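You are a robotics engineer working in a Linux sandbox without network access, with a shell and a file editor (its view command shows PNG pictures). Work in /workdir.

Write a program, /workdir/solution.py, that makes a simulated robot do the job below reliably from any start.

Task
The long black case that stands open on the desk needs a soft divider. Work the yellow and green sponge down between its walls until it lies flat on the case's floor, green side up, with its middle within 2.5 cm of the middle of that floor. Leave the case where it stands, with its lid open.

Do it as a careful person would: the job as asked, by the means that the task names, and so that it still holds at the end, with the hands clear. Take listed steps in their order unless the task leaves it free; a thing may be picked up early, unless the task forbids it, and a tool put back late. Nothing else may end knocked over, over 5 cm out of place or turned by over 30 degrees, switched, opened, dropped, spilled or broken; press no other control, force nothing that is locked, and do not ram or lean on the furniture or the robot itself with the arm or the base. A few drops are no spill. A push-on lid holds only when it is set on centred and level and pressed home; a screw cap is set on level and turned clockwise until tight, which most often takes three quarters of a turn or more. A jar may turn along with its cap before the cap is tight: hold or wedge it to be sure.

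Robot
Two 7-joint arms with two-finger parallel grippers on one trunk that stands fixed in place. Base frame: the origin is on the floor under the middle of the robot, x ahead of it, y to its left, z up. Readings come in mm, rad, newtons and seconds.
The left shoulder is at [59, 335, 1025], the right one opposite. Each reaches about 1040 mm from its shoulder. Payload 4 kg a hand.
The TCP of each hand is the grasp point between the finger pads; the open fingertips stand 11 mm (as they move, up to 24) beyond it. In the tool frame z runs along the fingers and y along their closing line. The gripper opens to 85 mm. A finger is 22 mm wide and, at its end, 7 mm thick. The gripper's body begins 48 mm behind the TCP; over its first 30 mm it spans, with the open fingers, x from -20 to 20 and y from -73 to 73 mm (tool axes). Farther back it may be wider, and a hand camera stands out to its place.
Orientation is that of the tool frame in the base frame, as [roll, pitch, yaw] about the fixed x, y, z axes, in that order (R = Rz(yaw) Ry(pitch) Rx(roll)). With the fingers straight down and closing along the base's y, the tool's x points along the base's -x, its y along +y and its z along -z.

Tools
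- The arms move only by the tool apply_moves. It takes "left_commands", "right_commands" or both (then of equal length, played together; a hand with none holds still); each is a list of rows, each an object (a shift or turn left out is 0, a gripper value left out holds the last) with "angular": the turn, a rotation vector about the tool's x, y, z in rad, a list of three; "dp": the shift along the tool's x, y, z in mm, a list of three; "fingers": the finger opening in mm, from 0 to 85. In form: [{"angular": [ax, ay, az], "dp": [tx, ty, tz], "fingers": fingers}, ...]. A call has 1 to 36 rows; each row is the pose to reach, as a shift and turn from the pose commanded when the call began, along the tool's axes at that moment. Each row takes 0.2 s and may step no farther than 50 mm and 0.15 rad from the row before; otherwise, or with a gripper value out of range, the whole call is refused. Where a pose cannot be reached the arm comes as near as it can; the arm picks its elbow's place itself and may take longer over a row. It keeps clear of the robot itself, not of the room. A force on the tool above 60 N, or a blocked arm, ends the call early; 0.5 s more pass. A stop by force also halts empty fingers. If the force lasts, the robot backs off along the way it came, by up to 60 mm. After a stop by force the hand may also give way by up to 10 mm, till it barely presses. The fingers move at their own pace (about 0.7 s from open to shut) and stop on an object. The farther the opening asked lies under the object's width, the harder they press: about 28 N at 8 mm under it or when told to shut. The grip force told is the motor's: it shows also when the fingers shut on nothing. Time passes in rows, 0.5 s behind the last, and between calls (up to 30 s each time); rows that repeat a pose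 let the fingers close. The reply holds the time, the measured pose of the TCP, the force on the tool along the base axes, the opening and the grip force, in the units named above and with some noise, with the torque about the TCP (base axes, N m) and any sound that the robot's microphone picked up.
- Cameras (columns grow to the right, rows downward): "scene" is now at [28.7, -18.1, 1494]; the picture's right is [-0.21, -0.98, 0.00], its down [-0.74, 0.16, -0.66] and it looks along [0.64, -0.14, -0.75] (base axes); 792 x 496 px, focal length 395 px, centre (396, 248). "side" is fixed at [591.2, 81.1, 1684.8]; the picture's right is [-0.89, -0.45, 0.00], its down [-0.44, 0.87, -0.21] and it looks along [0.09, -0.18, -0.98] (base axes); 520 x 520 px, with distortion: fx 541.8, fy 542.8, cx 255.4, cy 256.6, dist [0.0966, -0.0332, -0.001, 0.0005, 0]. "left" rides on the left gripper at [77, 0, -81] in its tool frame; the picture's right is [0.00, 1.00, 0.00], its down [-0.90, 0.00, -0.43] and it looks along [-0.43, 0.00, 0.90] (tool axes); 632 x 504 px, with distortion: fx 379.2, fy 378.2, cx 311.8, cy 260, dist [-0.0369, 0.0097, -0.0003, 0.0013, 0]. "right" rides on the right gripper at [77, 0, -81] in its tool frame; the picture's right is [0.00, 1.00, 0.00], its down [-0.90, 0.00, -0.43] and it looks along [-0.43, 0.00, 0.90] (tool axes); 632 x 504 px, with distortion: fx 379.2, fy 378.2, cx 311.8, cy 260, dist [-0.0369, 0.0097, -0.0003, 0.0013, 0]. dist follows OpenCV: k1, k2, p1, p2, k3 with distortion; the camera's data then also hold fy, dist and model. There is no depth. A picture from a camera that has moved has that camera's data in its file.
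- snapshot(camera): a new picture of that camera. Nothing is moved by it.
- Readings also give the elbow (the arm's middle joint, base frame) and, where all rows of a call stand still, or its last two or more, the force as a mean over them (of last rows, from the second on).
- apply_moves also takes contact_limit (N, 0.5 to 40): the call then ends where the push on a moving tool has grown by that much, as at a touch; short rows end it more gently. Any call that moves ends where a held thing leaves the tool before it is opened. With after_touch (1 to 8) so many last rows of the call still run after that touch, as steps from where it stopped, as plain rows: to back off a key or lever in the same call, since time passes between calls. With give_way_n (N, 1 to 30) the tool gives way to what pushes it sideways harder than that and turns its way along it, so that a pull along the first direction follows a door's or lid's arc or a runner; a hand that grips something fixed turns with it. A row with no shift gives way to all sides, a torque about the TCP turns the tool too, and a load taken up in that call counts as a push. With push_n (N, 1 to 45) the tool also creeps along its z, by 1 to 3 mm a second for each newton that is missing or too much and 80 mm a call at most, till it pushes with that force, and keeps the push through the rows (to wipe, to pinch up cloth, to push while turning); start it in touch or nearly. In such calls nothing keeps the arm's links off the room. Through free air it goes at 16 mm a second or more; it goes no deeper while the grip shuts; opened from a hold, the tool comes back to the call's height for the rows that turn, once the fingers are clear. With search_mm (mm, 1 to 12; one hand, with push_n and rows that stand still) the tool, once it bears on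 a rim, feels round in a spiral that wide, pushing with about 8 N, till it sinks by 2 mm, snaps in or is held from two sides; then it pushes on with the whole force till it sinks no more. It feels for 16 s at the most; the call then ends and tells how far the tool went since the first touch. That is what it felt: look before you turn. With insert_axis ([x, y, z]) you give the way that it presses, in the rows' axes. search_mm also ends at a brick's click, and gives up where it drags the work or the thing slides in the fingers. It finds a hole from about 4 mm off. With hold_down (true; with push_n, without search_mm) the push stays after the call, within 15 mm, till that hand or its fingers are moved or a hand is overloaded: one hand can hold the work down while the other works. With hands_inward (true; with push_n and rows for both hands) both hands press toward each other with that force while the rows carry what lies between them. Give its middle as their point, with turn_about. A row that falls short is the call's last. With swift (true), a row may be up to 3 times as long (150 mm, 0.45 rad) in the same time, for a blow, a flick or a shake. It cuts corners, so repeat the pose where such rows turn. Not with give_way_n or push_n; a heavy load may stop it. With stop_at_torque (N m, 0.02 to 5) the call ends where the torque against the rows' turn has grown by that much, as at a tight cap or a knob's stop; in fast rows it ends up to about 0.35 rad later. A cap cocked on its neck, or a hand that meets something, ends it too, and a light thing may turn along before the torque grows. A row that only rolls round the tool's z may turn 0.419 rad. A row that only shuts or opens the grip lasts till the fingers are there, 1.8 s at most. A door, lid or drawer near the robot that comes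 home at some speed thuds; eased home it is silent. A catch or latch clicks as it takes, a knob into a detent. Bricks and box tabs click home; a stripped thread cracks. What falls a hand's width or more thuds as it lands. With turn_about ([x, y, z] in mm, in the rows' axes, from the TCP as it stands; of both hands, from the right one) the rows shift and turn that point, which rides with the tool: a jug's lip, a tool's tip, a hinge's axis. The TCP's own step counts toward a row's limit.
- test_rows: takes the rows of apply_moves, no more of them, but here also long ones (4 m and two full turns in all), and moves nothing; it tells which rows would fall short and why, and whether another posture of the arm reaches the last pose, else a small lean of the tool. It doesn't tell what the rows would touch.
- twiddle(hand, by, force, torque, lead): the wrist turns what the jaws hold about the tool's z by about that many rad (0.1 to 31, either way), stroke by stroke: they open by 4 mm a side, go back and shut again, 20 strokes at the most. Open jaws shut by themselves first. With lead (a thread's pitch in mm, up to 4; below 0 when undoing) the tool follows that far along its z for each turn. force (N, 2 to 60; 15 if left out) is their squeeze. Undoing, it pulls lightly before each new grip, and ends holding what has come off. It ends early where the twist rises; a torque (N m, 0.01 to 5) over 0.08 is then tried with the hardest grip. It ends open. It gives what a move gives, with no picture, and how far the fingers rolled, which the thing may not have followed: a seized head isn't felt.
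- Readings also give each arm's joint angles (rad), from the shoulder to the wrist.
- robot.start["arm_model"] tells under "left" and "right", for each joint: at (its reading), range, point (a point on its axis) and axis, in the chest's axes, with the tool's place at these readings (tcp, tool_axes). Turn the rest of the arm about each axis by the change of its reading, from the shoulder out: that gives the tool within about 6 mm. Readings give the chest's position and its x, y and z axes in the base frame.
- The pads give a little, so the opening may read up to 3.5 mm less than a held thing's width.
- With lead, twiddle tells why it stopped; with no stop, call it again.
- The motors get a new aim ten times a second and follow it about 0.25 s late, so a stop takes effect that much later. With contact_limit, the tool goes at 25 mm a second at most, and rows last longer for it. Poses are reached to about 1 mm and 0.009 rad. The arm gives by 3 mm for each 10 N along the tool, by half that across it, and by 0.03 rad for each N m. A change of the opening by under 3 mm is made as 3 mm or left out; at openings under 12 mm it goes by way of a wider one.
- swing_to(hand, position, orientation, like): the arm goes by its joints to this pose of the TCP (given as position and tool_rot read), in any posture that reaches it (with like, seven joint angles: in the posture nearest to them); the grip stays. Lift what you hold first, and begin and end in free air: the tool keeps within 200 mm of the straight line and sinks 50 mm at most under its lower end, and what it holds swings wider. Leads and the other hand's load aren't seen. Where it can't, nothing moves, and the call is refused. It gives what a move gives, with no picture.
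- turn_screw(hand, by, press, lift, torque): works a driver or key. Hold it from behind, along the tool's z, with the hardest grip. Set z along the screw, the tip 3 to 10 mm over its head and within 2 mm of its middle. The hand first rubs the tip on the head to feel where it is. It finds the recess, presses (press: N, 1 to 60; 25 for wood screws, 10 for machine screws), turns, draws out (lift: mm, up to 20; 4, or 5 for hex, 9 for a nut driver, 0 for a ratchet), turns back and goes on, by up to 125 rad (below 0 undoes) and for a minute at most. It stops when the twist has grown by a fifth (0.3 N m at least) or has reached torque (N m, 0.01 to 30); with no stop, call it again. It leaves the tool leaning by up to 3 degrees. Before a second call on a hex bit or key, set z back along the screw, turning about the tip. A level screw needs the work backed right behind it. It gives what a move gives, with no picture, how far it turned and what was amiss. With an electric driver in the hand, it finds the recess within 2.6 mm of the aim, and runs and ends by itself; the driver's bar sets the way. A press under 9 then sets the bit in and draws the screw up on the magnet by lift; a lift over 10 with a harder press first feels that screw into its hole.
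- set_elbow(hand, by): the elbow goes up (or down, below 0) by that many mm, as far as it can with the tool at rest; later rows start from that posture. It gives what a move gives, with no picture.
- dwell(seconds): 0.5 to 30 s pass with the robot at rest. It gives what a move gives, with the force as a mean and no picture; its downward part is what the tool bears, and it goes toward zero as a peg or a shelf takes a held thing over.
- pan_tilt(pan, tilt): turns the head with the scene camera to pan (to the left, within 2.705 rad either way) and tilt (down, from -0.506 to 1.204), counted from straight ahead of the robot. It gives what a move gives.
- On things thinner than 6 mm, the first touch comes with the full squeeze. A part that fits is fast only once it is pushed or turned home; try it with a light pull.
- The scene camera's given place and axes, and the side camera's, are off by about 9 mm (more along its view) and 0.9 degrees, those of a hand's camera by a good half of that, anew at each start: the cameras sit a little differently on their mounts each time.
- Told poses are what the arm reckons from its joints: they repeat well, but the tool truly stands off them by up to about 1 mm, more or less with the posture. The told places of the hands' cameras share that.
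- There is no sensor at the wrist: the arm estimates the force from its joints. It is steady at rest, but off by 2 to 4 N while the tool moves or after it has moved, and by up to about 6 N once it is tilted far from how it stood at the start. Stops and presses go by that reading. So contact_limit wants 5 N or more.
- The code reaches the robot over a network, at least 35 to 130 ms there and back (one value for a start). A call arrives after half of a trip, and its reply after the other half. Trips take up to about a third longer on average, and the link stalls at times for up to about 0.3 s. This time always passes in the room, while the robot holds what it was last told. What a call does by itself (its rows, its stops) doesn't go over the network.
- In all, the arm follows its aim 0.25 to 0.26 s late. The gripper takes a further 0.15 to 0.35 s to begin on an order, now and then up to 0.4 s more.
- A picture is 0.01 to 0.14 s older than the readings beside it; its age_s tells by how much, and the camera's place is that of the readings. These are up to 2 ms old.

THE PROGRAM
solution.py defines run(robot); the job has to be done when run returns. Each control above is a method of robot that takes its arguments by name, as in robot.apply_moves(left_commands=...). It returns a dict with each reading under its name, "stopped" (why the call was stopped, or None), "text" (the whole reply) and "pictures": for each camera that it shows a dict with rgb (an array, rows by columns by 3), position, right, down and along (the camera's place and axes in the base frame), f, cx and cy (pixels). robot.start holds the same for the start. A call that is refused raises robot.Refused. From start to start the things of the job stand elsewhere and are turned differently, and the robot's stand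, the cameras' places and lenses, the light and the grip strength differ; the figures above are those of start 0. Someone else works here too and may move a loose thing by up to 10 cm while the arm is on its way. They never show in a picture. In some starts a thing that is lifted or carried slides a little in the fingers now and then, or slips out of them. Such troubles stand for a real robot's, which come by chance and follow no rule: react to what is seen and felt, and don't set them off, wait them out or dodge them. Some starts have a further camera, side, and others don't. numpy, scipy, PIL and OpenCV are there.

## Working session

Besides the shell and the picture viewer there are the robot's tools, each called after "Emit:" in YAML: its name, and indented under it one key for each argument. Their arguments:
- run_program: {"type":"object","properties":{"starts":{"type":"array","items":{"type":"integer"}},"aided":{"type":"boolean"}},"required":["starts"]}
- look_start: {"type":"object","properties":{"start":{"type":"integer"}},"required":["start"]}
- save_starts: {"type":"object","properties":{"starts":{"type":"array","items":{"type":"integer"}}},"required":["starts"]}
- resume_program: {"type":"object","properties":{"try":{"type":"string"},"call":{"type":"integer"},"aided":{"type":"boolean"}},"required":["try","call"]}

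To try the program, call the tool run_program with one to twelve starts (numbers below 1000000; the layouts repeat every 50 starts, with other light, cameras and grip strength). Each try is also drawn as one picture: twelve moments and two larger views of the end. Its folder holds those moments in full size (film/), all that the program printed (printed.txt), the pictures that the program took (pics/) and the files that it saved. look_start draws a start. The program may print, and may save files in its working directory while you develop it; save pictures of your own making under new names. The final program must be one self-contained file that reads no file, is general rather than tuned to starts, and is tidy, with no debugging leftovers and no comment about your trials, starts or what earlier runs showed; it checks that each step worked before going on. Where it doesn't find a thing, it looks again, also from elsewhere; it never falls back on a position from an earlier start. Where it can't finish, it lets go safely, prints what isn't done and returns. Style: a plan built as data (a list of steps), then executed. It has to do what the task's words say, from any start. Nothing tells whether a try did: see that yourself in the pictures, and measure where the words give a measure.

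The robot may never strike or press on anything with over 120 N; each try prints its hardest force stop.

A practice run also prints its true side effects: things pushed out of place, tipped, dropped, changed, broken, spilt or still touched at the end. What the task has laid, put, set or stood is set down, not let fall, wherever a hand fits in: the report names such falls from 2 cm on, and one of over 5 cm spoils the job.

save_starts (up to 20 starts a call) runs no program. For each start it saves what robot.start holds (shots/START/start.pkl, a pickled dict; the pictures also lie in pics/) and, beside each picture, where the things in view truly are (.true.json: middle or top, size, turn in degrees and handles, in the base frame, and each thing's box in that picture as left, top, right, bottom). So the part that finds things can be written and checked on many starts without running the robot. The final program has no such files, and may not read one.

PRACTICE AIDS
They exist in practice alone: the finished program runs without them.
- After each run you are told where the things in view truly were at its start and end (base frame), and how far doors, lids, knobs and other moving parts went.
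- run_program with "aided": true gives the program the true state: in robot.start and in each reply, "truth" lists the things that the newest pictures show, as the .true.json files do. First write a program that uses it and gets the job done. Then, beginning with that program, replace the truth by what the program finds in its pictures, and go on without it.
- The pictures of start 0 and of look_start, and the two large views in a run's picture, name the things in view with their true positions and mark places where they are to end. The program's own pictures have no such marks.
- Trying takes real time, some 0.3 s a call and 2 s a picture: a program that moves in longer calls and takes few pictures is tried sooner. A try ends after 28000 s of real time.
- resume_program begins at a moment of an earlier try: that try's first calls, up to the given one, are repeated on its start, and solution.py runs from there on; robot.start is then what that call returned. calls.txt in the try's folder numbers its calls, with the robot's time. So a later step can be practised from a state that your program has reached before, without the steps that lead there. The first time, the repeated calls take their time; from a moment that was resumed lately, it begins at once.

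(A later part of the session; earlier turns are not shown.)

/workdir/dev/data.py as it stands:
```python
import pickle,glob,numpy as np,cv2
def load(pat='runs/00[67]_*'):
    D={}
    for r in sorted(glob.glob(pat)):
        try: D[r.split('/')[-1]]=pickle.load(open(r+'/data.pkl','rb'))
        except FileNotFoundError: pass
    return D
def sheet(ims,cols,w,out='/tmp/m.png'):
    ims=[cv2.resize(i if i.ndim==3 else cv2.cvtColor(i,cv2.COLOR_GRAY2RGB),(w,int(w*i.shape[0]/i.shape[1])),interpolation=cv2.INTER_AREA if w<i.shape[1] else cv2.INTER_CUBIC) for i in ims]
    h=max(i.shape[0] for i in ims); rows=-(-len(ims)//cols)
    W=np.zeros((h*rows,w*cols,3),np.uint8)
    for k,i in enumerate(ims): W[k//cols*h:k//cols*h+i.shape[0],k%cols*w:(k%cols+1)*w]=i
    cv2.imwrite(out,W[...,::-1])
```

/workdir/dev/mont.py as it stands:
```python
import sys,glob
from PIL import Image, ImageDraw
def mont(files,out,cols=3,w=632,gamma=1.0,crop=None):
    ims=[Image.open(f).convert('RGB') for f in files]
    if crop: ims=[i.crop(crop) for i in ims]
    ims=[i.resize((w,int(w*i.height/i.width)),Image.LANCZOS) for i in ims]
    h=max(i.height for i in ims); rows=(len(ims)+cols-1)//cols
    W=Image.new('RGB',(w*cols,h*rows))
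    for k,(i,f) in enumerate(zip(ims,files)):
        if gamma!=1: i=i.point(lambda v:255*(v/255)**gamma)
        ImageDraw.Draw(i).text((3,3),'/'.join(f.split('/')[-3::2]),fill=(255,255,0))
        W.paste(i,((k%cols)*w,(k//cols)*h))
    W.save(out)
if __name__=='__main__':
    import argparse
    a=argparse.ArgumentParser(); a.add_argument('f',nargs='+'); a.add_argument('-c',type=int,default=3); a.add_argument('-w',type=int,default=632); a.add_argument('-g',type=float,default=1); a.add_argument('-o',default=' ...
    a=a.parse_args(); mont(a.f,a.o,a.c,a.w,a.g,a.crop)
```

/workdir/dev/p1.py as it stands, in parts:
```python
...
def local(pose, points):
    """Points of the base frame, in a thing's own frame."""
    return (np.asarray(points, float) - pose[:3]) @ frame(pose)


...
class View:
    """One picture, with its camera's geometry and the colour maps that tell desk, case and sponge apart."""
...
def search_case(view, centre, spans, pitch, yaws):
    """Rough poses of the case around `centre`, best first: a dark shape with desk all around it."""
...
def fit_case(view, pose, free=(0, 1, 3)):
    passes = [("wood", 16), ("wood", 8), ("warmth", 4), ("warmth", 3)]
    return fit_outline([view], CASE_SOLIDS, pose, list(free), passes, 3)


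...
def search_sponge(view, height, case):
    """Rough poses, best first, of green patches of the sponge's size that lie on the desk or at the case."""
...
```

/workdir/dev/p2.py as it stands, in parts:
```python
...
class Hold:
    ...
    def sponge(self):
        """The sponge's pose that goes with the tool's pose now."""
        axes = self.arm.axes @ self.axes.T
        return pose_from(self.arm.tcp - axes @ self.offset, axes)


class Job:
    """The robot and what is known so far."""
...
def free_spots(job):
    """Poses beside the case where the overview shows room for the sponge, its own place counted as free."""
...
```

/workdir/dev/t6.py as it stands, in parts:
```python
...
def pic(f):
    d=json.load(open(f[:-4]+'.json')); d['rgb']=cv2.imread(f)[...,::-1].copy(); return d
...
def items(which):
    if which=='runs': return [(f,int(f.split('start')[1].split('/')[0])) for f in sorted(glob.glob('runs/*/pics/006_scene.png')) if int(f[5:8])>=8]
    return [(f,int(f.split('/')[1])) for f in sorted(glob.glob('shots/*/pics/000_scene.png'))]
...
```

```bash
cd /workdir && sed -n '/^press/,$p' runs/026_start28/log.txt | uniq | cut -c1-100; for d in runs/026_* runs/020_*; do echo $d $(sed -n '/^press/,$p' $d/log.txt | grep fit_sponge | awk 'NR%3==1' | awk -F'[][]' '{split($2,a," "); printf "z%s p%s r%s | ", a[3],a[5],a[6]}') "desk" $(grep fit_case $d/log.txt | tail -1 | awk -F'[][]' '{split($2,a," "); print a[3]}'); done
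```

```text
press t=89
    mount_shift [6.3 0.3 8.1] 0.64
    mount_shift [6.5 0.6 8.4] 1.00
    fit_case [747.1 -99.7 749.7   0.    0.    0.   96. ] 0.99 585
    fit_sponge [748.5 -99.  796.9   0.3  12.6  -2.7  89.6] 0.93 632
    fit_case [747.4 -99.7 749.7   0.    0.    0.   96. ] 0.99 420
    fit_case [747.7 -99.6 749.7   0.    0.    0.   96. ] 0.98 423
    fit_case [747.4 -99.5 749.7   0.    0.    0.   96. ] 0.99 420
    fit_case [747.8 -99.7 749.7   0.    0.    0.   96. ] 0.98 420
    fit_case [746.7 -99.6 749.4   0.    0.    0.   96. ] 1.00 591
    fit_sponge [748.9 -98.4 788.5  -0.2   1.1  -2.5  85.2] 0.95 624
    fit_case [747.2 -99.4 749.4  -0.    0.    0.   96. ] 1.00 423
    fit_case [748.2 -99.9 749.4   0.    0.    0.   96. ] 0.72 423
    fit_case [747.4 -99.6 749.4   0.    0.    0.   96. ] 0.99 423
    fit_case [748.3 -99.9 749.4  -0.    0.    0.   96. ] 0.68 429
    fit_case [747.1 -99.4 749.6   0.    0.    0.   96. ] 1.00 591
    fit_sponge [749.6 -98.2 786.8  -0.1   1.2  -1.1  85. ] 0.91 624
withdraw t=189
runs/026_start124 z794.5 p9.3 r-1.4 | z788.1 p0.8 r-2. | desk 749.7
runs/026_start128 z796.7 p10.6 r-2.4 | z787. p0.1 r-1.7 | desk 749.1
runs/026_start130 z798.3 p-13.6 r-0.4 | z788.4 p-0.5 r-1.2 | desk 749.6
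runs/026_start168 z797.1 p-14.4 r-0.5 | z788. p-0.6 r-1.6 | desk 749.9
runs/026_start2028 z795.6 p11.2 r-1.6 | z787.7 p-0.4 r-1.6 | desk 750.
runs/026_start28 z796.9 p12.6 r-2.7 | z788.5 p1.1 r-2.5 | z786.8 p1.2 r-1.1 | desk 749.6
runs/026_start3078 z795.8 p12.7 r-2. | z787.9 p1.2 r-2. | desk 749.3
runs/026_start59 z798.3 p16.9 r-1.2 | z787.8 p1. r-0.2 | desk 749.9
runs/026_start74 z797.3 p9.6 r-2.5 | z788.1 p-0.1 r-1.5 | desk 750.1
runs/026_start76 z796.6 p9.9 r-1.5 | z789. p0.6 r-1.2 | desk 751.6
runs/026_start78 z796.2 p10.3 r-2.4 | z787.9 p-0.1 r-1.5 | desk 749.8
runs/026_start80 z799.7 p-12.6 r-1. | z789.1 p-0.7 r-0.5 | desk 750.4
runs/020_start118 z795.4 p-9.3 r0.1 | z788.1 p-0.7 r-0.5 | desk 749.3
runs/020_start1206 z797. p15.6 r-0.5 | z787.5 p1.4 r-0.8 | desk 750.1
runs/020_start1317 z797.9 p16.6 r-1.7 | z788.2 p0.3 r-2.3 | desk 750.1
runs/020_start1403 z795.7 p10.4 r-2.5 | z786.8 p0.5 r-1.3 | desk 749.2
runs/020_start268 z798.4 p-16. r-1.2 | z787.5 p-0.8 r-0.8 | desk 749.7
runs/020_start301 z796.6 p-11.4 r-1.3 | z787.7 p-0.7 r-0.6 | desk 749.
runs/020_start410 z795.4 p6.3 r-0.5 | z788.4 p-0.2 r0.4 | desk 750.9
runs/020_start513 z795.3 p10.5 r-1.2 | z787.5 p1.2 r0.1 | desk 749.1
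runs/020_start604 z797.2 p12.9 r-1.3 | z788.7 p0.1 r-0.8 | desk 750.8
runs/020_start715 z796.7 p13.4 r-0.7 | z787. p1. r-0.1 | desk 749.
runs/020_start816 z797.7 p13.8 r-2. | z788. p1. r-1.2 | desk 750.3
runs/020_start908 z794.8 p11.1 r-1.5 | z787.4 p1.1 r-1. | desk 748.8
```

```bash
cd /workdir && cat dev/p1.py dev/p2.py > solution.py && python -c "import solution; print('ok')" && sed -n '1,45p' solution.py && sed -n '/^class Hold/,$p' solution.py
```

```text
ok
"""Wedge the sponge crosswise into the open case, as a divider that lies flat on the case's floor.

The sponge is a little longer than the case is wide inside. A hand takes it by its long sides, lowers it
between the walls and lets go; the fingertips then press down each end till the camera shows it flat.
A sponge that lies too near the case or too far off for that grip is first slid to a better spot.
The hands lean forward to reach the desk and carry their cameras on top, so these look nearly straight down.

Lengths are in mm and angles in rad. A pose is (x, y, z, yaw, pitch, roll, stretch along its own x).
The case's origin is the middle of its underside, with x toward the lid. The sponge's origin is the middle
of its green face, with x along its length.
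"""
import itertools

import cv2
import numpy as np
from scipy.ndimage import map_coordinates
from scipy.optimize import least_squares
from scipy.spatial.transform import Rotation

DESK_GUESS = 750.0                     # only seeds the search; the height is then measured
SPONGE = np.array([96.0, 66.0, 32.0])
CASE = np.array([100.0, 220.0, 52.0])
WALL = 5.0                             # thickness of the case's walls and floor
LID_SLOPE = np.radians(65)
SEATED = WALL + SPONGE[2]              # height of the green face over the desk when the job is done

REST_JOINTS = [-0.15, 0.17, -0.05, 1.95, -0.1, 0.6, 0.3]
LEANS = np.radians(np.arange(25, 66))  # how far a hand may lean forward from the vertical
STEEPEST_IN_CASE = np.radians(49)      # beyond this the knuckles meet the front wall too early
CRUISE = 185.0                         # height of the TCP over the desk that clears the lid
OPEN, GRIP, PRESS = 85.0, 42.0, 28.0   # finger openings
LIFT = np.array([0, 0, 20, 0, 0, 0, 0])  # change of pose that takes the sponge just off the desk
DENT = 6.0                             # how deep the fingertips press into the sponge to slide it
FORE = -2.5                            # the sponge enters a little nearer the front wall than the lid
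SETBACKS = 8                           # how often the plan may go back to an earlier step


class Setback(Exception):
    """A step has not worked. `resume` is the step to go on from, or None if there is no way on."""

    def __init__(self, reason, resume="survey"):
        super().__init__(reason)
        self.resume = resume


class Hold:
    """How the sponge sits in a hand: the tool's place and axes in the sponge's frame."""

    def __init__(self, arm, lean, raised=0.0):
        self.arm, self.axes = arm, leaning(lean)
        self.offset = np.array([-12 * np.sin(lean), 0, raised])

    def tool(self, sponge):
        """The tool's pose that goes with this pose of the sponge."""
        return place(sponge, self.offset), frame(sponge) @ self.axes

    def sponge(self):
        """The sponge's pose that goes with the tool's pose now."""
        axes = self.arm.axes @ self.axes.T
        return pose_from(self.arm.tcp - axes @ self.offset, axes)


class Job:
    """The robot and what is known so far."""

    def __init__(self, robot):
        self.robot, self.readings = robot, robot.start
        self.arms = [Arm(self, name) for name in ("left", "right")]
        self.case = make_pose([0, 0, DESK_GUESS])
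        self.sponge = None
        self.overview = None    # the picture that the case was found in, and its pose by that picture
        self.hold = None
        self.trail = []         # the poses that the held sponge has been carried through

    def picture(self, camera):
        return self.robot.snapshot(camera=camera)["pictures"][camera]

    def in_case(self, x, y, z):
        """A level pose of the sponge, lying across the case, at this place of the case's frame."""
        return make_pose(place(self.case, [x, y, z]), self.case[3])

    def over_case(self, x=FORE, y=0.0):
        return self.in_case(x, y, CASE[2] + SPONGE[2] + 20)

    def upright_reach(self, arm, point):
        """The least lean with which this arm gets its TCP to a point."""
        return next((lean for lean in LEANS if arm.reaches(point, leaning(lean, self.case[3]))), LEANS[-1])

    def nearest_arm(self, point):
        return min(self.arms, key=lambda arm: np.linalg.norm(point[:2] - arm.shoulder[:2]))


# ---------------------------------------------------------------- finding

def overviews(job):
    """Pictures of the desk from ever other places: the head's first, then the hands'."""
    for pan, tilt in ((0, 0.75), (0.3, 0.65), (-0.3, 0.65)):
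        job.readings = job.robot.pan_tilt(pan=pan, tilt=tilt)
        yield View(job.picture("scene"))
    for arm in job.arms:
        for share in (0.2, 1.0):
            arm.travel(np.array([680, share * arm.shoulder[1], 1050]), leaning(np.radians(45)))
            yield arm.look()
        arm.park()


def calibrate(job, arm):
    """Learn how a hand's camera sits on its mount, once each open fingertip has been seen over bare desk."""
    arm.take_turn()
    arm.grip(OPEN)
    side, brightest = np.sign(arm.shoulder[1]), 0
    for x, y in ((-45, 70), (-45, -70), (-65, -35), (-65, 120), (10, 90), (10, -60)):
        arm.travel(*arm.viewpoint(place(job.case, [x, side * y, 0]), job.case[3], 295, np.radians(13)))
        tips = View(job.picture(arm.name))
        tips.warmth = brightest = np.maximum(brightest, tips.warmth)
        shift, support = mount_shift(tips, arm.tcp, arm.axes)
        if support > 0.85:
            break
    if support < 0.5:
        raise Setback(f"the {arm.name} hand's fingertips could not be made out")
    arm.mount = shift


def measure_case(job, arm):
    """Measure the case from above; gives the view that it was measured in."""
    if arm.mount is None:
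        calibrate(job, arm)
    arm.take_turn()
    arm.grip(OPEN)
    for x in (-80, -74, -90, -60):
        arm.travel(*arm.viewpoint(place(job.case, [x, 0, 0]), job.case[3], 285, np.radians(13)))
        view = arm.look()
        yaws = job.case[3] + np.radians(np.arange(-30, 31, 5))
        rough = search_case(view, job.case[:3], (105, 105), 7, yaws)[0][1]
        pose, support, length = fit_case(view, rough, (0, 1, 2, 3))
        moved = np.linalg.norm(pose[:2] - job.case[:2])
        if support > 0.6:
            job.case = pose
            if length > 400 and moved < 30:
                return view
    raise Setback("the case could not be measured")


def measure_sponge(job, arm, view):
    """The sponge's pose in space, from this view and one more from beside it."""
    inward = np.sign(arm.shoulder[1] - arm.tcp[1])
    arm.move(arm.tcp + [-5, 60 * inward, 0])
    views = [view, arm.look()]
    matches = []
    for height in job.case[2] + np.arange(25, 100, 5):
        first, second = (search_sponge(each, height, job.case)[:1] for each in views)
        if first and second:
            matches.append((np.linalg.norm(first[0][:2] - second[0][:2]), first[0]))
    if not matches:
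        raise Setback("the sponge is not where it was expected")
    rough = min(matches, key=lambda match: match[0])[1]
    fits = [fit_sponge(views, np.r_[rough[:4], slant, rough[5:]], range(7)) for slant in (0, 0.55, -0.55)]
    pose, support, _ = max(fits, key=lambda fit: fit[1])
    if support < 0.5:
        raise Setback("the sponge's green face could not be measured")
    return pose


def track_sponge(job, arm, allowed):
    """Look again at a sponge that should lie as it did; gives the small change of its pose."""
    seen, support, _ = fit_sponge([arm.look()], job.sponge)
    if support < 0.5 or np.linalg.norm(seen[:2] - job.sponge[:2]) > allowed:
        raise Setback("the sponge has moved")
    change, job.sponge = seen - job.sponge, seen
    return change


def track_case(job, view):
    """Follow the small shifts that touches give the light case."""
    pose, support, _ = fit_case(view, job.case)
    if support < 0.4:
        raise Setback("the case has moved")
    job.case = pose


def check_hold(job):
    """Make sure that the sponge is in the hand; gives the view, and how far the sponge sits off its hold."""
    hold = job.hold
    view, expected = hold.arm.look(), hold.sponge()
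    gripper = view.hidden.copy()
    view.hidden[int(view.project(place(expected, [26, 0, 0]))[1]):] = 1
    seen, support, _ = fit_sponge([view], expected, (0, 1, 2, 3), 30, PINCHED)
    view.hidden = gripper
    if hold.arm.reading("grasp_force") < 1.5 and support < 0.5:
        job.trail = []
        raise Setback("the sponge is not in the hand")
    slid = local(expected, seen[:3])
    if support < 0.4 or np.any(np.abs(slid) > [12, 12, 17]) or abs(seen[3] - expected[3]) > 0.2:
        raise Setback("the sponge sits badly in the hand")
    view.hide(place(seen, SPONGE_SOLID * 1.1))
    return view, seen - expected


# ---------------------------------------------------------------- planning

def both_ways(sponge):
    """The sponge's pose, named from each end that does not point back at the robot."""
    ways = [frame(sponge) @ turn("z", end) for end in (0, np.pi)]
    return [pose_from(sponge[:3], axes) for axes in ways if axes[0, 0] > -0.3]


def spares_case(job, gripper, tcp, axes):
    """Whether these points of the gripper keep off the case on the way straight down to a pose."""
    points = tcp + gripper @ axes.T
    return all(case_gap(job.case, points + [0, 0, up]) > 4 for up in range(0, 130, 10))


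def find_hold(job, sponge):
    """The most upright hold in which one hand can take the sponge, sparing the case, and put it in.

    Gives the hold and the sponge's pose as that hold names it; or None.
    """
    on_case = sponge[2] > job.case[2] + SPONGE[2] + 4 and case_gap(job.case, [sponge[:3]]) < 45
    gripper = gripper_skin(OPEN, (OPEN + GRIP) / 2, GRIP)
    for lean, arm, source in itertools.product(LEANS[LEANS <= STEEPEST_IN_CASE], job.arms, both_ways(sponge)):
        hold = Hold(arm, lean)
        tcp, axes = hold.tool(source)
        if arm.reaches(tcp + [0, 0, 75], axes) and arm.reaches(*hold.tool(job.over_case())):
            if on_case or spares_case(job, gripper, tcp, axes):
                return hold, source
    return None


def free_spots(job):
    """Poses beside the case where the overview shows room for the sponge, its own place counted as free."""
    view, case = job.overview
    patch = np.array([(x, y, 0) for x in np.linspace(-62, 62, 9) for y in np.linspace(-55, 55, 9)])
    for side, y, x in itertools.product((1, -1), (205, 235), (-15, 5)):
        spots = patch + [x, side * y, 0]
        bare = view.sample("wood", view.project(place(case, spots))) > 0.5
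        own = np.abs(local(job.sponge, place(job.case, spots))[:, :2] - [15, 0]) < [85, 55]
        if np.all(bare | own.all(1)):
            for yaw in np.radians([0, 20, -20, 40, -40]):
                yield make_pose(place(job.case, [x, side * y, SPONGE[2]]), job.case[3] + yaw)


def drag_route(job, arm):
    """The tool's poses for sliding the sponge, and then turning it, to the nearest spot that has a hold."""
    start = job.sponge
    body, gripper = place(start, skin([SPONGE_SOLID * 0.9])), gripper_skin(PRESS)
    spots = list(free_spots(job))
    spots.sort(key=lambda spot: np.linalg.norm(spot[:2] - start[:2]) + 100 * abs(spot[3] - job.case[3]))
    for spot in spots:
        way = np.linspace(0, 1, 8)[:, None] * (spot[:3] - start[:3])
        if min(case_gap(job.case, body + step) for step in way) == 0 or not find_hold(job, spot):
            continue
        half = wrap(spot[3] - start[3]) / 2
        stops = [(start[:3] + step, -half) for step in way] + [(spot[:3], half)]
        for lean in LEANS[::2]:
            tools = [(point, leaning(lean, heading)) for point, heading in stops]
            route = [(point - [0, 0, DENT] - fingertips(axes), axes) for point, axes in tools]
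            if all(arm.reaches(tcp + [0, 0, 75], axes) and spares_case(job, gripper, tcp, axes)
                   for tcp, axes in route):
                return route[:1] + route[-2:]
    raise Setback("the sponge can neither be taken where it lies nor slid from there", None)


def clear_route(job, goal):
    """The lowest way for the held sponge to `goal`, as poses, that keeps it and the gripper off the case."""
    hold, start = job.hold, job.hold.sponge()
    load = np.vstack([skin([SPONGE_SOLID]), hold.offset + gripper_skin(GRIP) @ hold.axes.T])
    for height in (start[2], job.over_case()[2], job.case[2] + CRUISE + 10):
        first, last = (np.r_[pose[:2], max(height, start[2]), pose[3:]] for pose in (start, goal))
        way = [first + share * (last - first) for share in np.linspace(0, 1, 20)]
        if min(case_gap(job.case, place(pose, load)) for pose in way) > 4:
            return [first, last, goal]
    raise Setback("there is no clear way to carry the sponge")


# ---------------------------------------------------------------- handling

def hover(job, arm, opening, tcp, axes):
    """Bring the hand above a pose at the sponge and look again; gives the change of the sponge's pose."""
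    if arm.mount is None:
        measure_case(job, arm)
    arm.take_turn()
    arm.grip(opening)
    arm.travel(tcp + [0, 0, 45], axes)
    return track_sponge(job, arm, 10)


def carry(job, poses):
    for pose in poses:
        tcp, axes = job.hold.tool(pose)
        if np.linalg.norm(tcp - job.hold.arm.tcp) > 1.5 or np.abs(axes - job.hold.arm.axes).max() > 0.02:
            job.trail.append(job.hold.sponge())
            job.hold.arm.move(tcp, axes, step=20, within=1.5)


def let_go(job):
    """Put a held sponge down where its trail begins, going back a little above it; open and raise the hand."""
    if job.hold is None:
        return
    hold, trail = job.hold, job.trail
    job.hold, job.trail = None, []
    if trail and hold.arm.reading("grasp_force") >= 1.0:
        if len(trail) > 1:
            for pose in [hold.sponge(), *reversed(trail[1:])]:
                hold.arm.slide(*hold.tool(pose + LIFT), 20)
        hold.arm.lower(*hold.tool(trail[0]), 10)
    hold.arm.grip(OPEN)
    hold.arm.rise(job.case[2] + CRUISE)


def press_end(job, arm, end):
    """Press one end of the sponge (-1 front, 1 back) onto the floor with both fingertips."""
    lean = job.upright_reach(arm, place(job.case, [25, 0, CASE[2] + 75]))
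    axes = leaning(lean, job.case[3])
    edge = fingertips(axes)
    inside, depth = CASE[0] / 2 - WALL - 4.5, SEATED - 10
    x = inside - 22 * np.cos(lean) if end > 0 else (CASE[2] - depth) * np.tan(lean) - inside
    y = local(job.case, job.sponge[:3])[1]
    arm.move(place(job.case, [x, y, CASE[2] + 45]) - edge, axes)
    track_case(job, arm.look())
    arm.move(place(job.case, [x, y, CASE[2] + 28]) - edge, axes, within=1.5)
    arm.lower(place(job.case, [x, y, depth]) - edge, axes, 14)
    arm.move(arm.tcp + [0, 0, 55], axes, step=12)


# ---------------------------------------------------------------- how things stand

def always(job):
    return True


def is_held(job):
    return job.hold is not None


def is_outside(job):
    """Whether the sponge does not yet reach down crosswise between the walls."""
    x, y, z = local(job.case, job.sponge[:3])
    return abs(x) > 15 or abs(y) > 85 or z > CASE[2] + 22 or abs(wrap(job.sponge[3] - job.case[3])) > 0.4


def is_awkward(job):
    return is_outside(job) and not find_hold(job, job.sponge)


def is_off_centre(job):
    return abs(local(job.case, job.sponge[:3])[1]) > 17


# ---------------------------------------------------------------- the steps

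def ready(job):
    """Bring both hands to the sides, out of the head's view, with their cameras on top."""
    orientation = Rotation.from_matrix(leaning(LEANS[0])).as_euler("xyz").tolist()
    for arm in job.arms:
        try:
            job.readings = job.robot.swing_to(hand=arm.name, position=arm.rest.tolist(),
                                              orientation=orientation, like=REST_JOINTS)
        except job.robot.Refused as refusal:
            unwind = -np.sign(arm.reading("joint angles")[-1] * arm.shoulder[1])  # the arms mirror each other
            arm.slide(arm.rest, arm.axes @ turn("z", unwind), 35)
            raise Setback(f"the {arm.name} hand could not swing round: {refusal}", "ready")
        if np.linalg.norm(arm.tcp - arm.rest) > 20:
            raise Setback(f"the {arm.name} hand did not get ready", "ready")


def survey(job):
    """Find the case and the sponge roughly."""
    withdraw(job)
    job.overview = None
    for view in overviews(job):
        if job.overview is None:
            yaws = np.radians(np.arange(-60, 61, 10))
            score, rough = search_case(view, np.array([800, 0, job.case[2]]), (300, 600), 10, yaws)[0]
            if score < 0.55:
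                continue
            job.case = fit_case(view, rough)[0]
            job.overview = view, job.case
        found = search_sponge(view, job.case[2] + SPONGE[2], job.case)
        if found:
            job.sponge = found[0]
            return
    missing = "the sponge's green side" if job.overview else "the case"
    raise Setback(f"{missing} is nowhere to be seen", None)


def measure(job):
    """Measure both things from above, with the hand that is likely to take the sponge."""
    likely = find_hold(job, make_pose(job.sponge[:3], job.case[3]))
    arm = likely[0].arm if likely else job.nearest_arm(job.sponge)
    found = search_sponge(measure_case(job, arm), job.case[2] + SPONGE[2], job.case)
    if found and case_gap(job.case, [found[0][:3]]) < 20:  # the head sees little of a sponge that lies there
        job.sponge = found[0]
    for _ in range(3):
        arm.take_turn()
        arm.travel(*arm.viewpoint(job.sponge[:3], 0.0, 260, np.radians(3)))
        view = arm.look()
        found = search_sponge(view, job.case[2] + SPONGE[2], job.case)
        if not found:
            break
        pose, support, _ = fit_sponge([view], found[0])
        moved, job.sponge = np.linalg.norm(pose[:2] - job.sponge[:2]), pose
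        if moved < 45:
            if support < 0.75 or case_gap(job.case, place(pose, skin([SPONGE_SOLID * 0.9]))) == 0:
                job.sponge = measure_sponge(job, arm, view)
            return
        arm = job.nearest_arm(job.sponge)
    raise Setback("the sponge is not where it was seen")


def drag(job):
    """Slide the sponge, with two fingertips on its top, to a spot from which one hand can put it in."""
    arm = job.nearest_arm(job.sponge)
    route = drag_route(job, arm)
    hover(job, arm, PRESS, *route[0])
    if arm.lower(*route[0], 14) > DENT:
        raise Setback("the fingers met something on their way down")
    for tcp, axes in route[1:]:
        if arm.slide(tcp, axes, 6, contact_limit=20):
            raise Setback("the sponge would not slide")
    job.sponge = make_pose(arm.tcp + fingertips(arm.axes) + [0, 0, DENT], job.case[3])
    arm.rise(job.case[2] + CRUISE)
    measure(job)


def take(job):
    """Grip the sponge by its long sides, watching it on the way down, and lift it a little."""
    found = find_hold(job, job.sponge)
    if not found:
        raise Setback("the sponge still lies awkwardly", "drag")
    hold, source = found
    source = source + hover(job, hold.arm, OPEN, *hold.tool(source))
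    if hold.arm.lower(*hold.tool(source), 10) > 5:
        raise Setback("the fingers met something on their way down")
    source = source + track_sponge(job, hold.arm, 4)
    job.hold = hold
    hold.arm.grip(GRIP)
    carry(job, [source + LIFT])
    job.trail = [source]
    check_hold(job)


def bring(job):
    """Lift the sponge, draw it back from the lid, and carry it along the case to the middle."""
    x, y, _ = local(job.case, job.hold.sponge()[:3])
    carry(job, clear_route(job, job.over_case(min(x, FORE), y)))
    view, _ = check_hold(job)
    head, (overview, case) = View(job.picture("scene")), job.overview
    same_gaze = np.allclose(head.axes, overview.axes, atol=0.01)
    if case_has_left(view, job.case) or (same_gaze and case_has_left(head, case)):
        raise Setback("the case has moved")
    carry(job, [job.over_case()])


def wedge(job):
    """Centre the sponge between the walls, push it down till its middle is on the floor, and let go."""
    hold, arm = job.hold, job.hold.arm
    for _ in range(3):
        view, slid = check_hold(job)
        track_case(job, view)
        if case_has_left(view, job.case):
            raise Setback("the case has moved")
        slid[2] = 0
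        error = job.over_case() - slid - hold.sponge()
        carry(job, [job.over_case() - slid])
        if np.linalg.norm(error[:2]) < 4:
            break
    job.sponge = job.in_case(FORE, 0, SEATED)
    tcp, axes = hold.tool(job.sponge - slid)
    knuckle = (gripper_solids(GRIP)[0] @ axes.T)[:, 2].min()
    tcp[2] = max(tcp[2], job.case[2] + CASE[2] + 5 - knuckle)
    short = arm.lower(tcp, axes, 20)
    job.trail = []
    let_go(job)
    if short > 12:
        raise Setback("the sponge would not go down between the walls")


def shift(job):
    """Pinch a sponge that slants into the case by its high end, and slide it along to the middle."""
    high = max(place(job.sponge, [(-32, 0, 0), (32, 0, 0)]), key=lambda point: point[2])
    x, y, z = local(job.case, high)
    raised = max(0, CASE[2] + 27 - z)
    if raised > 12:
        raise Setback("the sponge sits too deep to be slid along", None)
    arm = job.nearest_arm(high)
    arm.take_turn()
    source, goal = make_pose(high, job.sponge[3]), job.in_case(x, 0, z)
    hold = Hold(arm, max(job.upright_reach(arm, pose[:3] + [0, 0, 60]) for pose in (source, goal)), raised)
    arm.travel(*hold.tool(source + 2 * LIFT))
    arm.grip(OPEN)
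    if arm.lower(*hold.tool(source), 10) > 5:
        raise Setback("the fingers met something on their way down")
    job.hold = hold
    arm.grip(GRIP)
    for pose in (source + LIFT / 3, goal + LIFT / 3, goal):
        arm.move(*hold.tool(pose), step=8)
    let_go(job)


def press(job):
    """Press the sponge's ends down in turn till the camera shows it flat on the floor."""
    arm = job.nearest_arm(job.case)
    for rounds in range(6):
        job.sponge = measure_sponge(job, arm, measure_case(job, arm))
        if is_outside(job) or is_off_centre(job):
            raise Setback("the sponge does not lie across the case's middle", "drag")
        heights = local(job.case, place(job.sponge, SPONGE_SOLID[1::2]))[:, 2] - SEATED
        if rounds and heights.max() < 4:
            off = np.linalg.norm(local(job.case, job.sponge[:3])[:2])
            print(f"The sponge lies flat across the case, {off:.0f} mm from the middle of its floor.")
            return
        arm.grip(PRESS)
        for end in (-1, 1, -1, 1):
            press_end(job, arm, end)
    raise Setback("the sponge was not seen to stay down", None)


def withdraw(job):
    """Take both hands back to the sides."""
    for arm in job.arms:
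        arm.park()


# (name, what to do, when it is needed)
PLAN = [
    ("ready", ready, always),
    ("survey", survey, always),
    ("measure", measure, always),
    ("drag", drag, is_awkward),
    ("take", take, is_outside),
    ("bring", bring, is_held),
    ("wedge", wedge, is_held),
    ("shift", shift, is_off_centre),
    ("press", press, always),
    ("withdraw", withdraw, always),
]


def attempt(step, job):
    """Run a step; gives its Setback, if it had one."""
    try:
        step(job)
    except Setback as setback:
        return setback
    except job.robot.Refused as refusal:
        return Setback(f"a call was refused: {refusal}")
    return None


def run(robot):
    job = Job(robot)
    names = [name for name, _, _ in PLAN]
    index = setbacks = 0
    while index < len(PLAN):
        name, step, needed = PLAN[index]
        setback = attempt(step, job) if needed(job) else None
        if setback is None:
            index += 1
            continue
        print(f"{name}: {setback}")
        setbacks += 1
        attempt(let_go, job)
        if setback.resume is None or setbacks > SETBACKS:
            attempt(withdraw, job)
            print(f"Not done: the sponge has not been seen seated with the hands clear. Stopped at '{name}'.")
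            return
        index = names.index(setback.resume)
```

```bash
cd /workdir && cat > /tmp/t.py <<'E'
import sys,glob,json,pickle,types,re
sys.path.insert(0,'dev'); sys.path.insert(0,'.')
from t6 import pic
exec(open('dev/p1.py').read()+open('dev/p2.py').read())
st=pickle.load(open('shots/0/start.pkl','rb'))
seen=set(); out=[]
for d in sorted(glob.glob('runs/0[012]*')):
    n=d.split('start')[1]
    f=d+'/pics/006_scene.png'
    if n in seen or not glob.glob(f) or d<'runs/009': continue
    seen.add(n)
    job=Job(types.SimpleNamespace(start=st)); v=View(pic(f))
    score,rough=search_case(v,np.array([800,0,750.]),(300,600),10,np.radians(np.arange(-60,61,10)))[0]
    job.case=fit_case(v,rough)[0]; job.overview=v,job.case
    job.sponge=search_sponge(v,782,job.case)[0]
    sp=[tuple(np.round(local(job.case,s[:3])[:2]).astype(int).tolist()) for s in free_spots(job)][::5]
    left=[s for s in sp if s[1]>0]
    out.append(len(left))
    if len(left)<4: print(d,round(score,2),np.round(local(job.case,job.sponge[:3])[:2]),left)
print(len(out),np.bincount(out))
E
python /tmp/t.py
```

```text
68 [ 0  0  0  0 68]
```

Emit:
run_program:
  starts: [32,33,34,35,36,37,38,39,40,41,42,43]

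```text
start 32: the program ran to its end; ended at 147 s after 89 calls; force stops 0; side effects: none; picture: runs/027_start32/film.png
truly, at the start (base frame, mm): sponge middle [846.0, 66.0, 766.0]; microphone case inside top [850.0, -100.0, 755.0], turned -90.0 degrees
truly, at the end (base frame, mm): sponge middle [847.0, -100.0, 772.0]; microphone case inside top [847.0, -100.0, 755.0], turned -90.0 degrees
truly, parts that move: microphone case lid turns from 0 (shut) to 115 (open) degrees: 115 at the start, 115 to 115 on the way, 115 at the end; tape stop key slides from 0 (shut) to 4 (open) mm: -0 at the start, -0 to -0 on the way, -0 at the end; tape play key slides from 0 (shut) to 4 (open) mm: -0 at the start, -0 to -0 on the way, -0 at the end
The sponge lies flat across the case, 2 mm from the middle of its floor.

start 33: the program ran to its end; ended at 153 s after 93 calls; force stops 0; side effects: none; picture: runs/027_start33/film.png
truly, at the start (base frame, mm): sponge middle [897.0, 134.0, 766.0]; microphone case inside top [850.0, -50.0, 755.0], turned -90.0 degrees; microphone case middle [850.0, -50.0, 776.0], turned -90.0 degrees
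truly, at the end (base frame, mm): sponge middle [848.0, -50.0, 771.0]; microphone case inside top [848.0, -50.0, 755.0], turned -90.0 degrees
truly, parts that move: microphone case lid turns from 0 (shut) to 115 (open) degrees: 115 at the start, 115 to 115 on the way, 115 at the end; tape stop key slides from 0 (shut) to 4 (open) mm: -0 at the start, -0 to -0 on the way, -0 at the end
The sponge lies flat across the case, 2 mm from the middle of its floor.

start 34: the program ran to its end; ended at 142 s after 77 calls; force stops 0; side effects: none; picture: runs/027_start34/film.png
truly, at the start (base frame, mm): sponge middle [755.0, 142.0, 766.0]; microphone case inside top [800.0, -100.0, 755.0], turned -90.0 degrees; microphone case middle [800.0, -100.0, 776.0], turned -90.0 degrees; microphone case lid middle [875.0, -100.0, 848.0], turned to 115.0 degrees (shut 0.0, open 115.0)
truly, at the end (base frame, mm): sponge middle [800.0, -100.0, 772.0]; microphone case inside top [800.0, -100.0, 755.0], turned -90.0 degrees
truly, parts that move: microphone case lid turns from 0 (shut) to 115 (open) degrees: 115 at the start, 115 to 115 on the way, 115 at the end; tape stop key slides from 0 (shut) to 4 (open) mm: -0 at the start, -0 to -0 on the way, -0 at the end; tape play key slides from 0 (shut) to 4 (open) mm: -0 at the start, -0 to -0 on the way, -0 at the end
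The sponge lies flat across the case, 2 mm from the middle of its floor.

start 35: the program ran to its end; ended at 116 s after 71 calls; force stops 0; side effects: none; picture: runs/027_start35/film.png
truly, at the start (base frame, mm): sponge middle [828.0, 74.0, 766.0]; microphone case inside top [850.0, -100.0, 755.0], turned -90.0 degrees
truly, at the end (base frame, mm): sponge middle [850.0, -100.0, 771.0]; microphone case inside top [850.0, -100.0, 755.0], turned -90.0 degrees
truly, parts that move: microphone case lid turns from 0 (shut) to 115 (open) degrees: 115 at the start, 115 to 115 on the way, 115 at the end
The sponge lies flat across the case, 2 mm from the middle of its floor.

start 36: the program ran to its end; ended at 171 s after 101 calls; force stops 0; side effects: none; picture: runs/027_start36/film.png
truly, at the start (base frame, mm): sponge middle [770.0, 103.0, 766.0]; microphone case inside top [750.0, -100.0, 755.0], turned -90.0 degrees; microphone case middle [750.0, -100.0, 776.0], turned -90.0 degrees; microphone case lid middle [825.0, -100.0, 848.0], turned to 115.0 degrees (shut 0.0, open 115.0)
truly, at the end (base frame, mm): sponge middle [748.0, -101.0, 771.0]; microphone case inside top [748.0, -100.0, 755.0], turned -90.0 degrees; microphone case middle [748.0, -100.0, 776.0], turned -90.0 degrees; microphone case lid middle [823.0, -100.0, 848.0], turned to 115.0 degrees (shut 0.0, open 115.0)
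truly, parts that move: microphone case lid turns from 0 (shut) to 115 (open) degrees: 115 at the start, 115 to 115 on the way, 115 at the end; tape stop key slides from 0 (shut) to 4 (open) mm: -0 at the start, -0 to -0 on the way, -0 at the end
bring: the sponge sits badly in the hand
The sponge lies flat across the case, 3 mm from the middle of its floor.

start 37: the program ran to its end; ended at 147 s after 89 calls; force stops 0; side effects: none; picture: runs/027_start37/film.png
truly, at the start (base frame, mm): sponge middle [821.0, 76.0, 766.0]; microphone case inside top [800.0, -100.0, 755.0], turned -90.0 degrees
truly, at the end (base frame, mm): sponge middle [798.0, -100.0, 771.0]; microphone case inside top [798.0, -100.0, 755.0], turned -90.0 degrees
truly, parts that move: microphone case lid turns from 0 (shut) to 115 (open) degrees: 115 at the start, 115 to 115 on the way, 115 at the end; tape stop key slides from 0 (shut) to 4 (open) mm: -0 at the start, -0 to -0 on the way, -0 at the end
The sponge lies flat across the case, 2 mm from the middle of its floor.

start 38: the program ran to its end; ended at 174 s after 101 calls; force stops 0; side effects: none; picture: runs/027_start38/film.png
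truly, at the start (base frame, mm): sponge middle [864.0, 140.0, 766.0]; microphone case inside top [850.0, -50.0, 755.0], turned -90.0 degrees
truly, at the end (base frame, mm): sponge middle [850.0, -49.0, 771.0]; microphone case inside top [850.0, -50.0, 755.0], turned -90.0 degrees
truly, parts that move: microphone case lid turns from 0 (shut) to 115 (open) degrees: 115 at the start, 115 to 115 on the way, 115 at the end; tape stop key slides from 0 (shut) to 4 (open) mm: -0 at the start, -0 to -0 on the way, -0 at the end
The sponge lies flat across the case, 2 mm from the middle of its floor.

start 39: the program ran to its end; ended at 143 s after 87 calls; force stops 0; side effects: none; picture: runs/027_start39/film.png
truly, at the start (base frame, mm): sponge middle [786.0, 120.0, 766.0]; microphone case inside top [800.0, -50.0, 755.0], turned -90.0 degrees
truly, at the end (base frame, mm): sponge middle [799.0, -49.0, 771.0]; microphone case inside top [799.0, -50.0, 755.0], turned -90.0 degrees
truly, parts that move: microphone case lid turns from 0 (shut) to 115 (open) degrees: 115 at the start, 115 to 115 on the way, 115 at the end; tape stop key slides from 0 (shut) to 4 (open) mm: -0 at the start, -0 to -0 on the way, -0 at the end
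The sponge lies flat across the case, 3 mm from the middle of its floor.

start 40: the program ran to its end; ended at 110 s after 68 calls; force stops 0; side effects: none; picture: runs/027_start40/film.png
truly, at the start (base frame, mm): sponge middle [741.0, 57.0, 766.0]; microphone case inside top [750.0, -150.0, 755.0], turned -90.0 degrees; microphone case middle [750.0, -150.0, 776.0], turned -90.0 degrees; microphone case lid middle [825.0, -150.0, 848.0], turned to 115.0 degrees (shut 0.0, open 115.0)
truly, at the end (base frame, mm): sponge middle [748.0, -151.0, 771.0]; microphone case inside top [748.0, -150.0, 755.0], turned -90.0 degrees; microphone case middle [748.0, -150.0, 776.0], turned -90.0 degrees; microphone case lid middle [823.0, -150.0, 848.0], turned to 115.0 degrees (shut 0.0, open 115.0)
truly, parts that move: microphone case lid turns from 0 (shut) to 115 (open) degrees: 115 at the start, 115 to 115 on the way, 115 at the end; tape stop key slides from 0 (shut) to 4 (open) mm: -0 at the start, -0 to -0 on the way, -0 at the end
The sponge lies flat across the case, 3 mm from the middle of its floor.

start 41: the program ran to its end; ended at 136 s after 78 calls; force stops 0; side effects: none; picture: runs/027_start41/film.png
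truly, at the start (base frame, mm): sponge middle [786.0, 111.0, 766.0]; microphone case inside top [800.0, -100.0, 755.0], turned -90.0 degrees; microphone case middle [800.0, -100.0, 776.0], turned -90.0 degrees; microphone case lid middle [875.0, -100.0, 848.0], turned to 115.0 degrees (shut 0.0, open 115.0)
truly, at the end (base frame, mm): sponge middle [799.0, -100.0, 771.0]; microphone case inside top [799.0, -100.0, 755.0], turned -90.0 degrees
truly, parts that move: microphone case lid turns from 0 (shut) to 115 (open) degrees: 115 at the start, 115 to 115 on the way, 115 at the end; tape stop key slides from 0 (shut) to 4 (open) mm: -0 at the start, -0 to -0 on the way, -0 at the end
The sponge lies flat across the case, 3 mm from the middle of its floor.

start 42: the program ran to its end; ended at 157 s after 97 calls; force stops 0; side effects: none; picture: runs/027_start42/film.png
truly, at the start (base frame, mm): sponge middle [848.0, 78.0, 766.0]; microphone case inside top [850.0, -150.0, 755.0], turned -90.0 degrees; microphone case middle [850.0, -150.0, 776.0], turned -90.0 degrees
truly, at the end (base frame, mm): sponge middle [850.0, -150.0, 772.0]; microphone case inside top [850.0, -150.0, 755.0], turned -90.0 degrees
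truly, parts that move: microphone case lid turns from 0 (shut) to 115 (open) degrees: 115 at the start, 115 to 115 on the way, 115 at the end; tape stop key slides from 0 (shut) to 4 (open) mm: -0 at the start, -0 to -0 on the way, -0 at the end; tape play key slides from 0 (shut) to 4 (open) mm: -0 at the start, -0 to -0 on the way, -0 at the end; tape rewind key slides from 0 (shut) to 4 (open) mm: -0 at the start, -0 to -0 on the way, -0 at the end; top grey drawer unit drawer slides from 0 (shut) to 455 (open) mm: 0 at the start, 0 to 0 on the way, 0 at the end
The sponge lies flat across the case, 2 mm from the middle of its floor.

start 43: the program ran to its end; ended at 116 s after 68 calls; force stops 0; side effects: none; picture: runs/027_start43/film.png
truly, at the start (base frame, mm): sponge middle [783.0, 117.0, 766.0]; microphone case inside top [800.0, -100.0, 755.0], turned -90.0 degrees
truly, at the end (base frame, mm): sponge middle [800.0, -100.0, 772.0]; microphone case inside top [800.0, -100.0, 755.0], turned -90.0 degrees
truly, parts that move: microphone case lid turns from 0 (shut) to 115 (open) degrees: 115 at the start, 115 to 115 on the way, 115 at the end; tape stop key slides from 0 (shut) to 4 (open) mm: -0 at the start, -0 to -0 on the way, -0 at the end
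The sponge lies flat across the case, 2 mm from the middle of its floor.
```

```bash
cd /workdir && ls runs/027_start36/pics | grep png | tr '\n' ' '; echo; sed -n '14,45p' runs/027_start36/calls.txt | tr '\n' ';'; P=runs/027_start36/pics; python dev/mont.py $(ls $P/*left.png | sed -n '7,15p') -c 3 -w 500 -g 0.7
```

```text
000_left.png 000_right.png 000_scene.png 000_side.png 006_scene.png 009_left.png 011_left.png 015_left.png 019_left.png 022_left.png 025_left.png 029_left.png 033_left.png 044_scene.png 048_left.png 052_left.png 055_left.png 058_left.png 062_left.png 066_left.png 067_scene.png 069_left.png 077_right.png 079_right.png 083_right.png 085_right.png 089_right.png 095_right.png 102_right.png 108_right.png 118_right.png 121_right.png 
14 35.4 s snapshot;15 36.8 s apply_moves;16 38.6 s apply_moves;17 38.7 s snapshot;18 41.8 s apply_moves;19 41.9 s snapshot;20 43.6 s apply_moves;21 44.8 s apply_moves;22 46.0 s apply_moves;23 46.1 s snapshot;24 47.7 s apply_moves;25 49.3 s apply_moves;26 49.4 s snapshot;27 50.7 s apply_moves;28 52.3 s apply_moves;29 53.7 s apply_moves;30 56.3 s apply_moves;31 57.8 s apply_moves;32 60.4 s apply_moves;33 63.6 s apply_moves;34 64.7 s pan_tilt;35 64.8 s snapshot;36 73.3 s apply_moves;37 74.5 s apply_moves;38 74.6 s snapshot;39 76.6 s apply_moves;40 79.0 s apply_moves;41 79.2 s snapshot;42 80.5 s apply_moves;43 82.3 s apply_moves;44 82.4 s snapshot;45 85.5 s apply_moves;
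```

View /tmp/m.png

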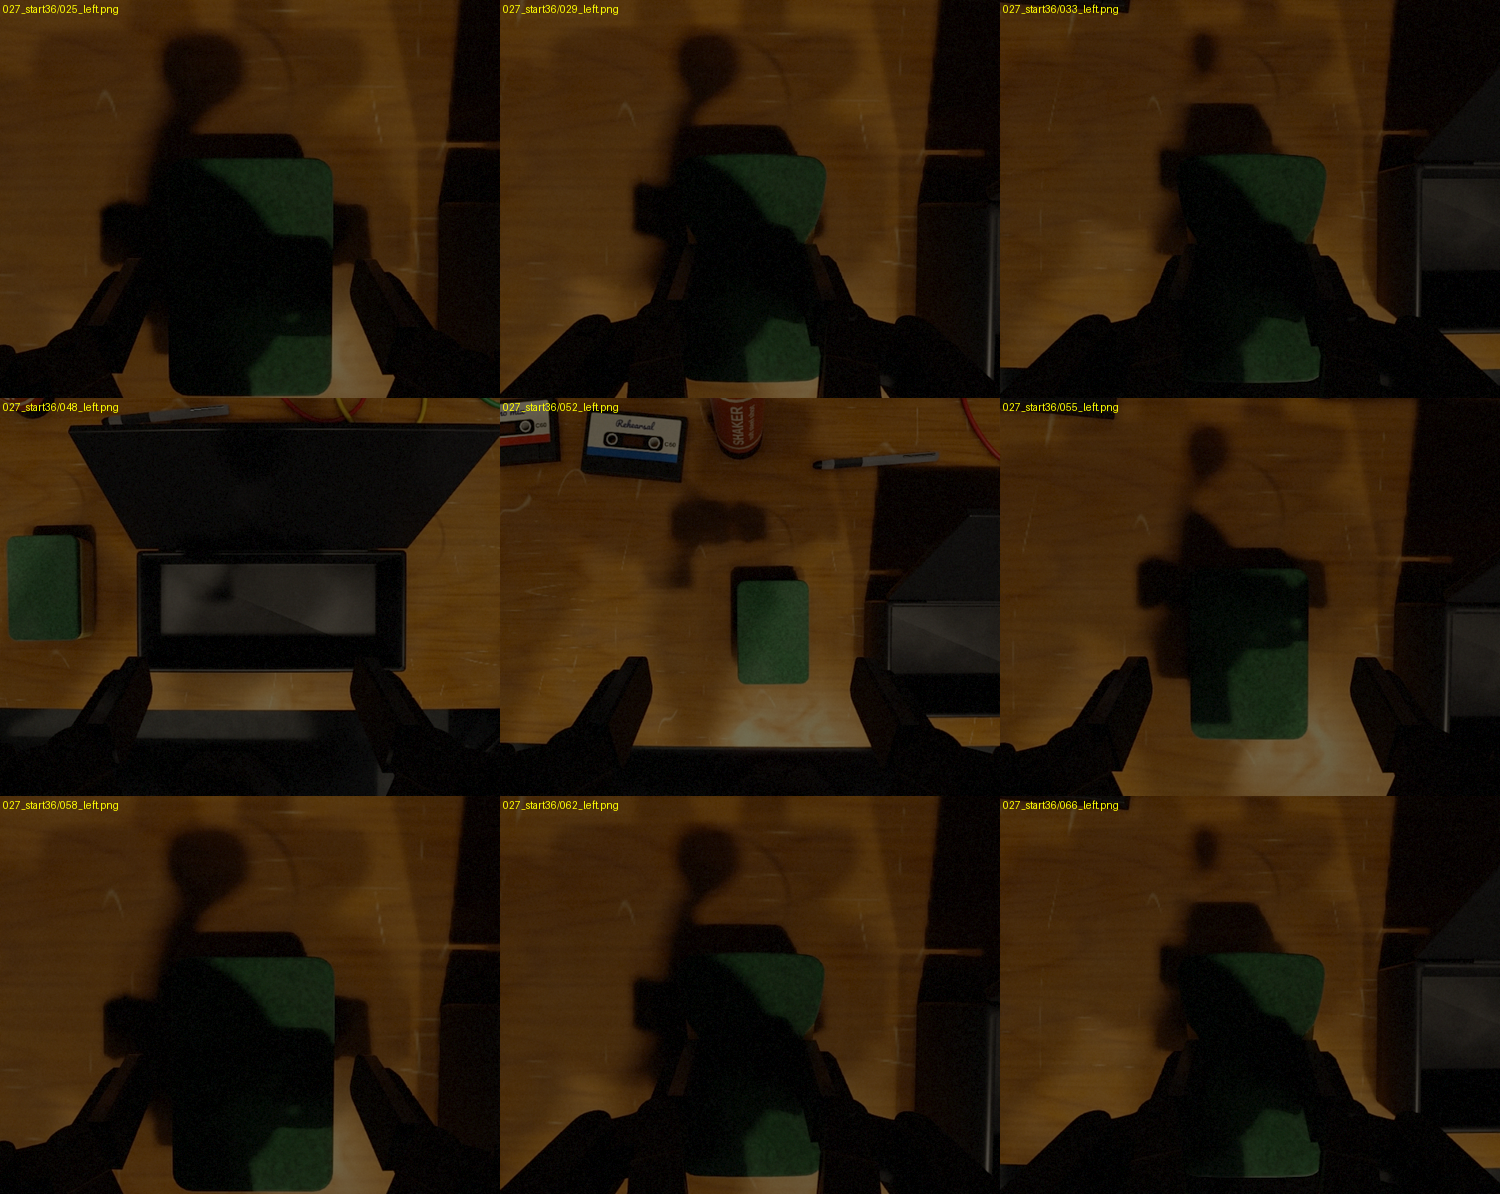

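```bash
cd /workdir && cat > /tmp/t.py <<'E'
import numpy as np,cv2,glob
from PIL import Image
im=np.array(Image.open('runs/027_start36/pics/033_left.png').convert('RGB')).astype(np.float32)
for name,(x,y) in dict(lit_green=(370,230),shadow_green=(255,250),shadow_green2=(300,330),desk=(120,200),desk_shadow=(290,160),desk_deep=(213,215),finger=(150,430),case=(590,380)).items():
    p=im[y-5:y+6,x-5:x+6].reshape(-1,3); print(name,p.mean(0).round(1),p.std(0).round(1))
out=[]
for f in ('025_left','033_left','069_left'):
    im=np.array(Image.open(f'runs/027_start36/pics/{f}.png').convert('RGB')).astype(np.float32)
    out.append(np.clip(255*(cv2.GaussianBlur(im,(0,0),2)/40)**0.6,0,255).astype(np.uint8))
Image.fromarray(np.hstack(out)).save('/tmp/m.png')
# exposure spread over all hand pictures
res=[]
for d in sorted(glob.glob('runs/0[12]*')):
    for h in ('left','right'):
        fs=sorted(glob.glob(d+f'/pics/*_{h}.png'))[1:2]
        for f in fs:
            im=np.array(Image.open(f).convert('RGB')); res.append((np.percentile(im.max(2),90),f))
res.sort(); print(res[:10]); print(np.percentile([r[0] for r in res],[5,25,50,75,95]))
E
python /tmp/t.py
```

```text
lit_green [ 7.  15.1  5.6] [0.9 1.3 0.9]
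shadow_green [0.4 0.7 0.3] [0.6 0.7 0.6]
shadow_green2 [0.4 0.7 0.5] [0.6 0.7 0.6]
desk [39.  19.5  4. ] [1.4 1.1 0.8]
desk_shadow [3.9 1.2 0.4] [0.8 0.8 0.6]
desk_deep [2.6 1.2 0.5] [1.1 0.9 0.6]
finger [0.8 0.7 0.4] [0.8 0.7 0.6]
case [0.3 0.3 0.3] [0.5 0.5 0.5]
[(np.float64(47.0), 'runs/027_start36/pics/009_left.png'), (np.float64(152.0), 'runs/015_start1/pics/009_left.png'), (np.float64(152.0), 'runs/018_start1/pics/009_left.png'), (np.float64(154.0), 'runs/017_start1/pics/009_left.png'), (np.float64(154.0), 'runs/024_start1/pics/009_left.png'), (np.float64(154.0), 'runs/027_start39/pics/009_left.png'), (np.float64(159.0), 'runs/015_start9/pics/009_left.png'), (np.float64(159.0), 'runs/017_start9/pics/009_left.png'), (np.float64(159.0), 'runs/024_start14/pics/035_right.png'), (np.float64(159.0), 'runs/024_start9/pics/009_left.png')]
[160. 186. 204. 219. 243.]
```

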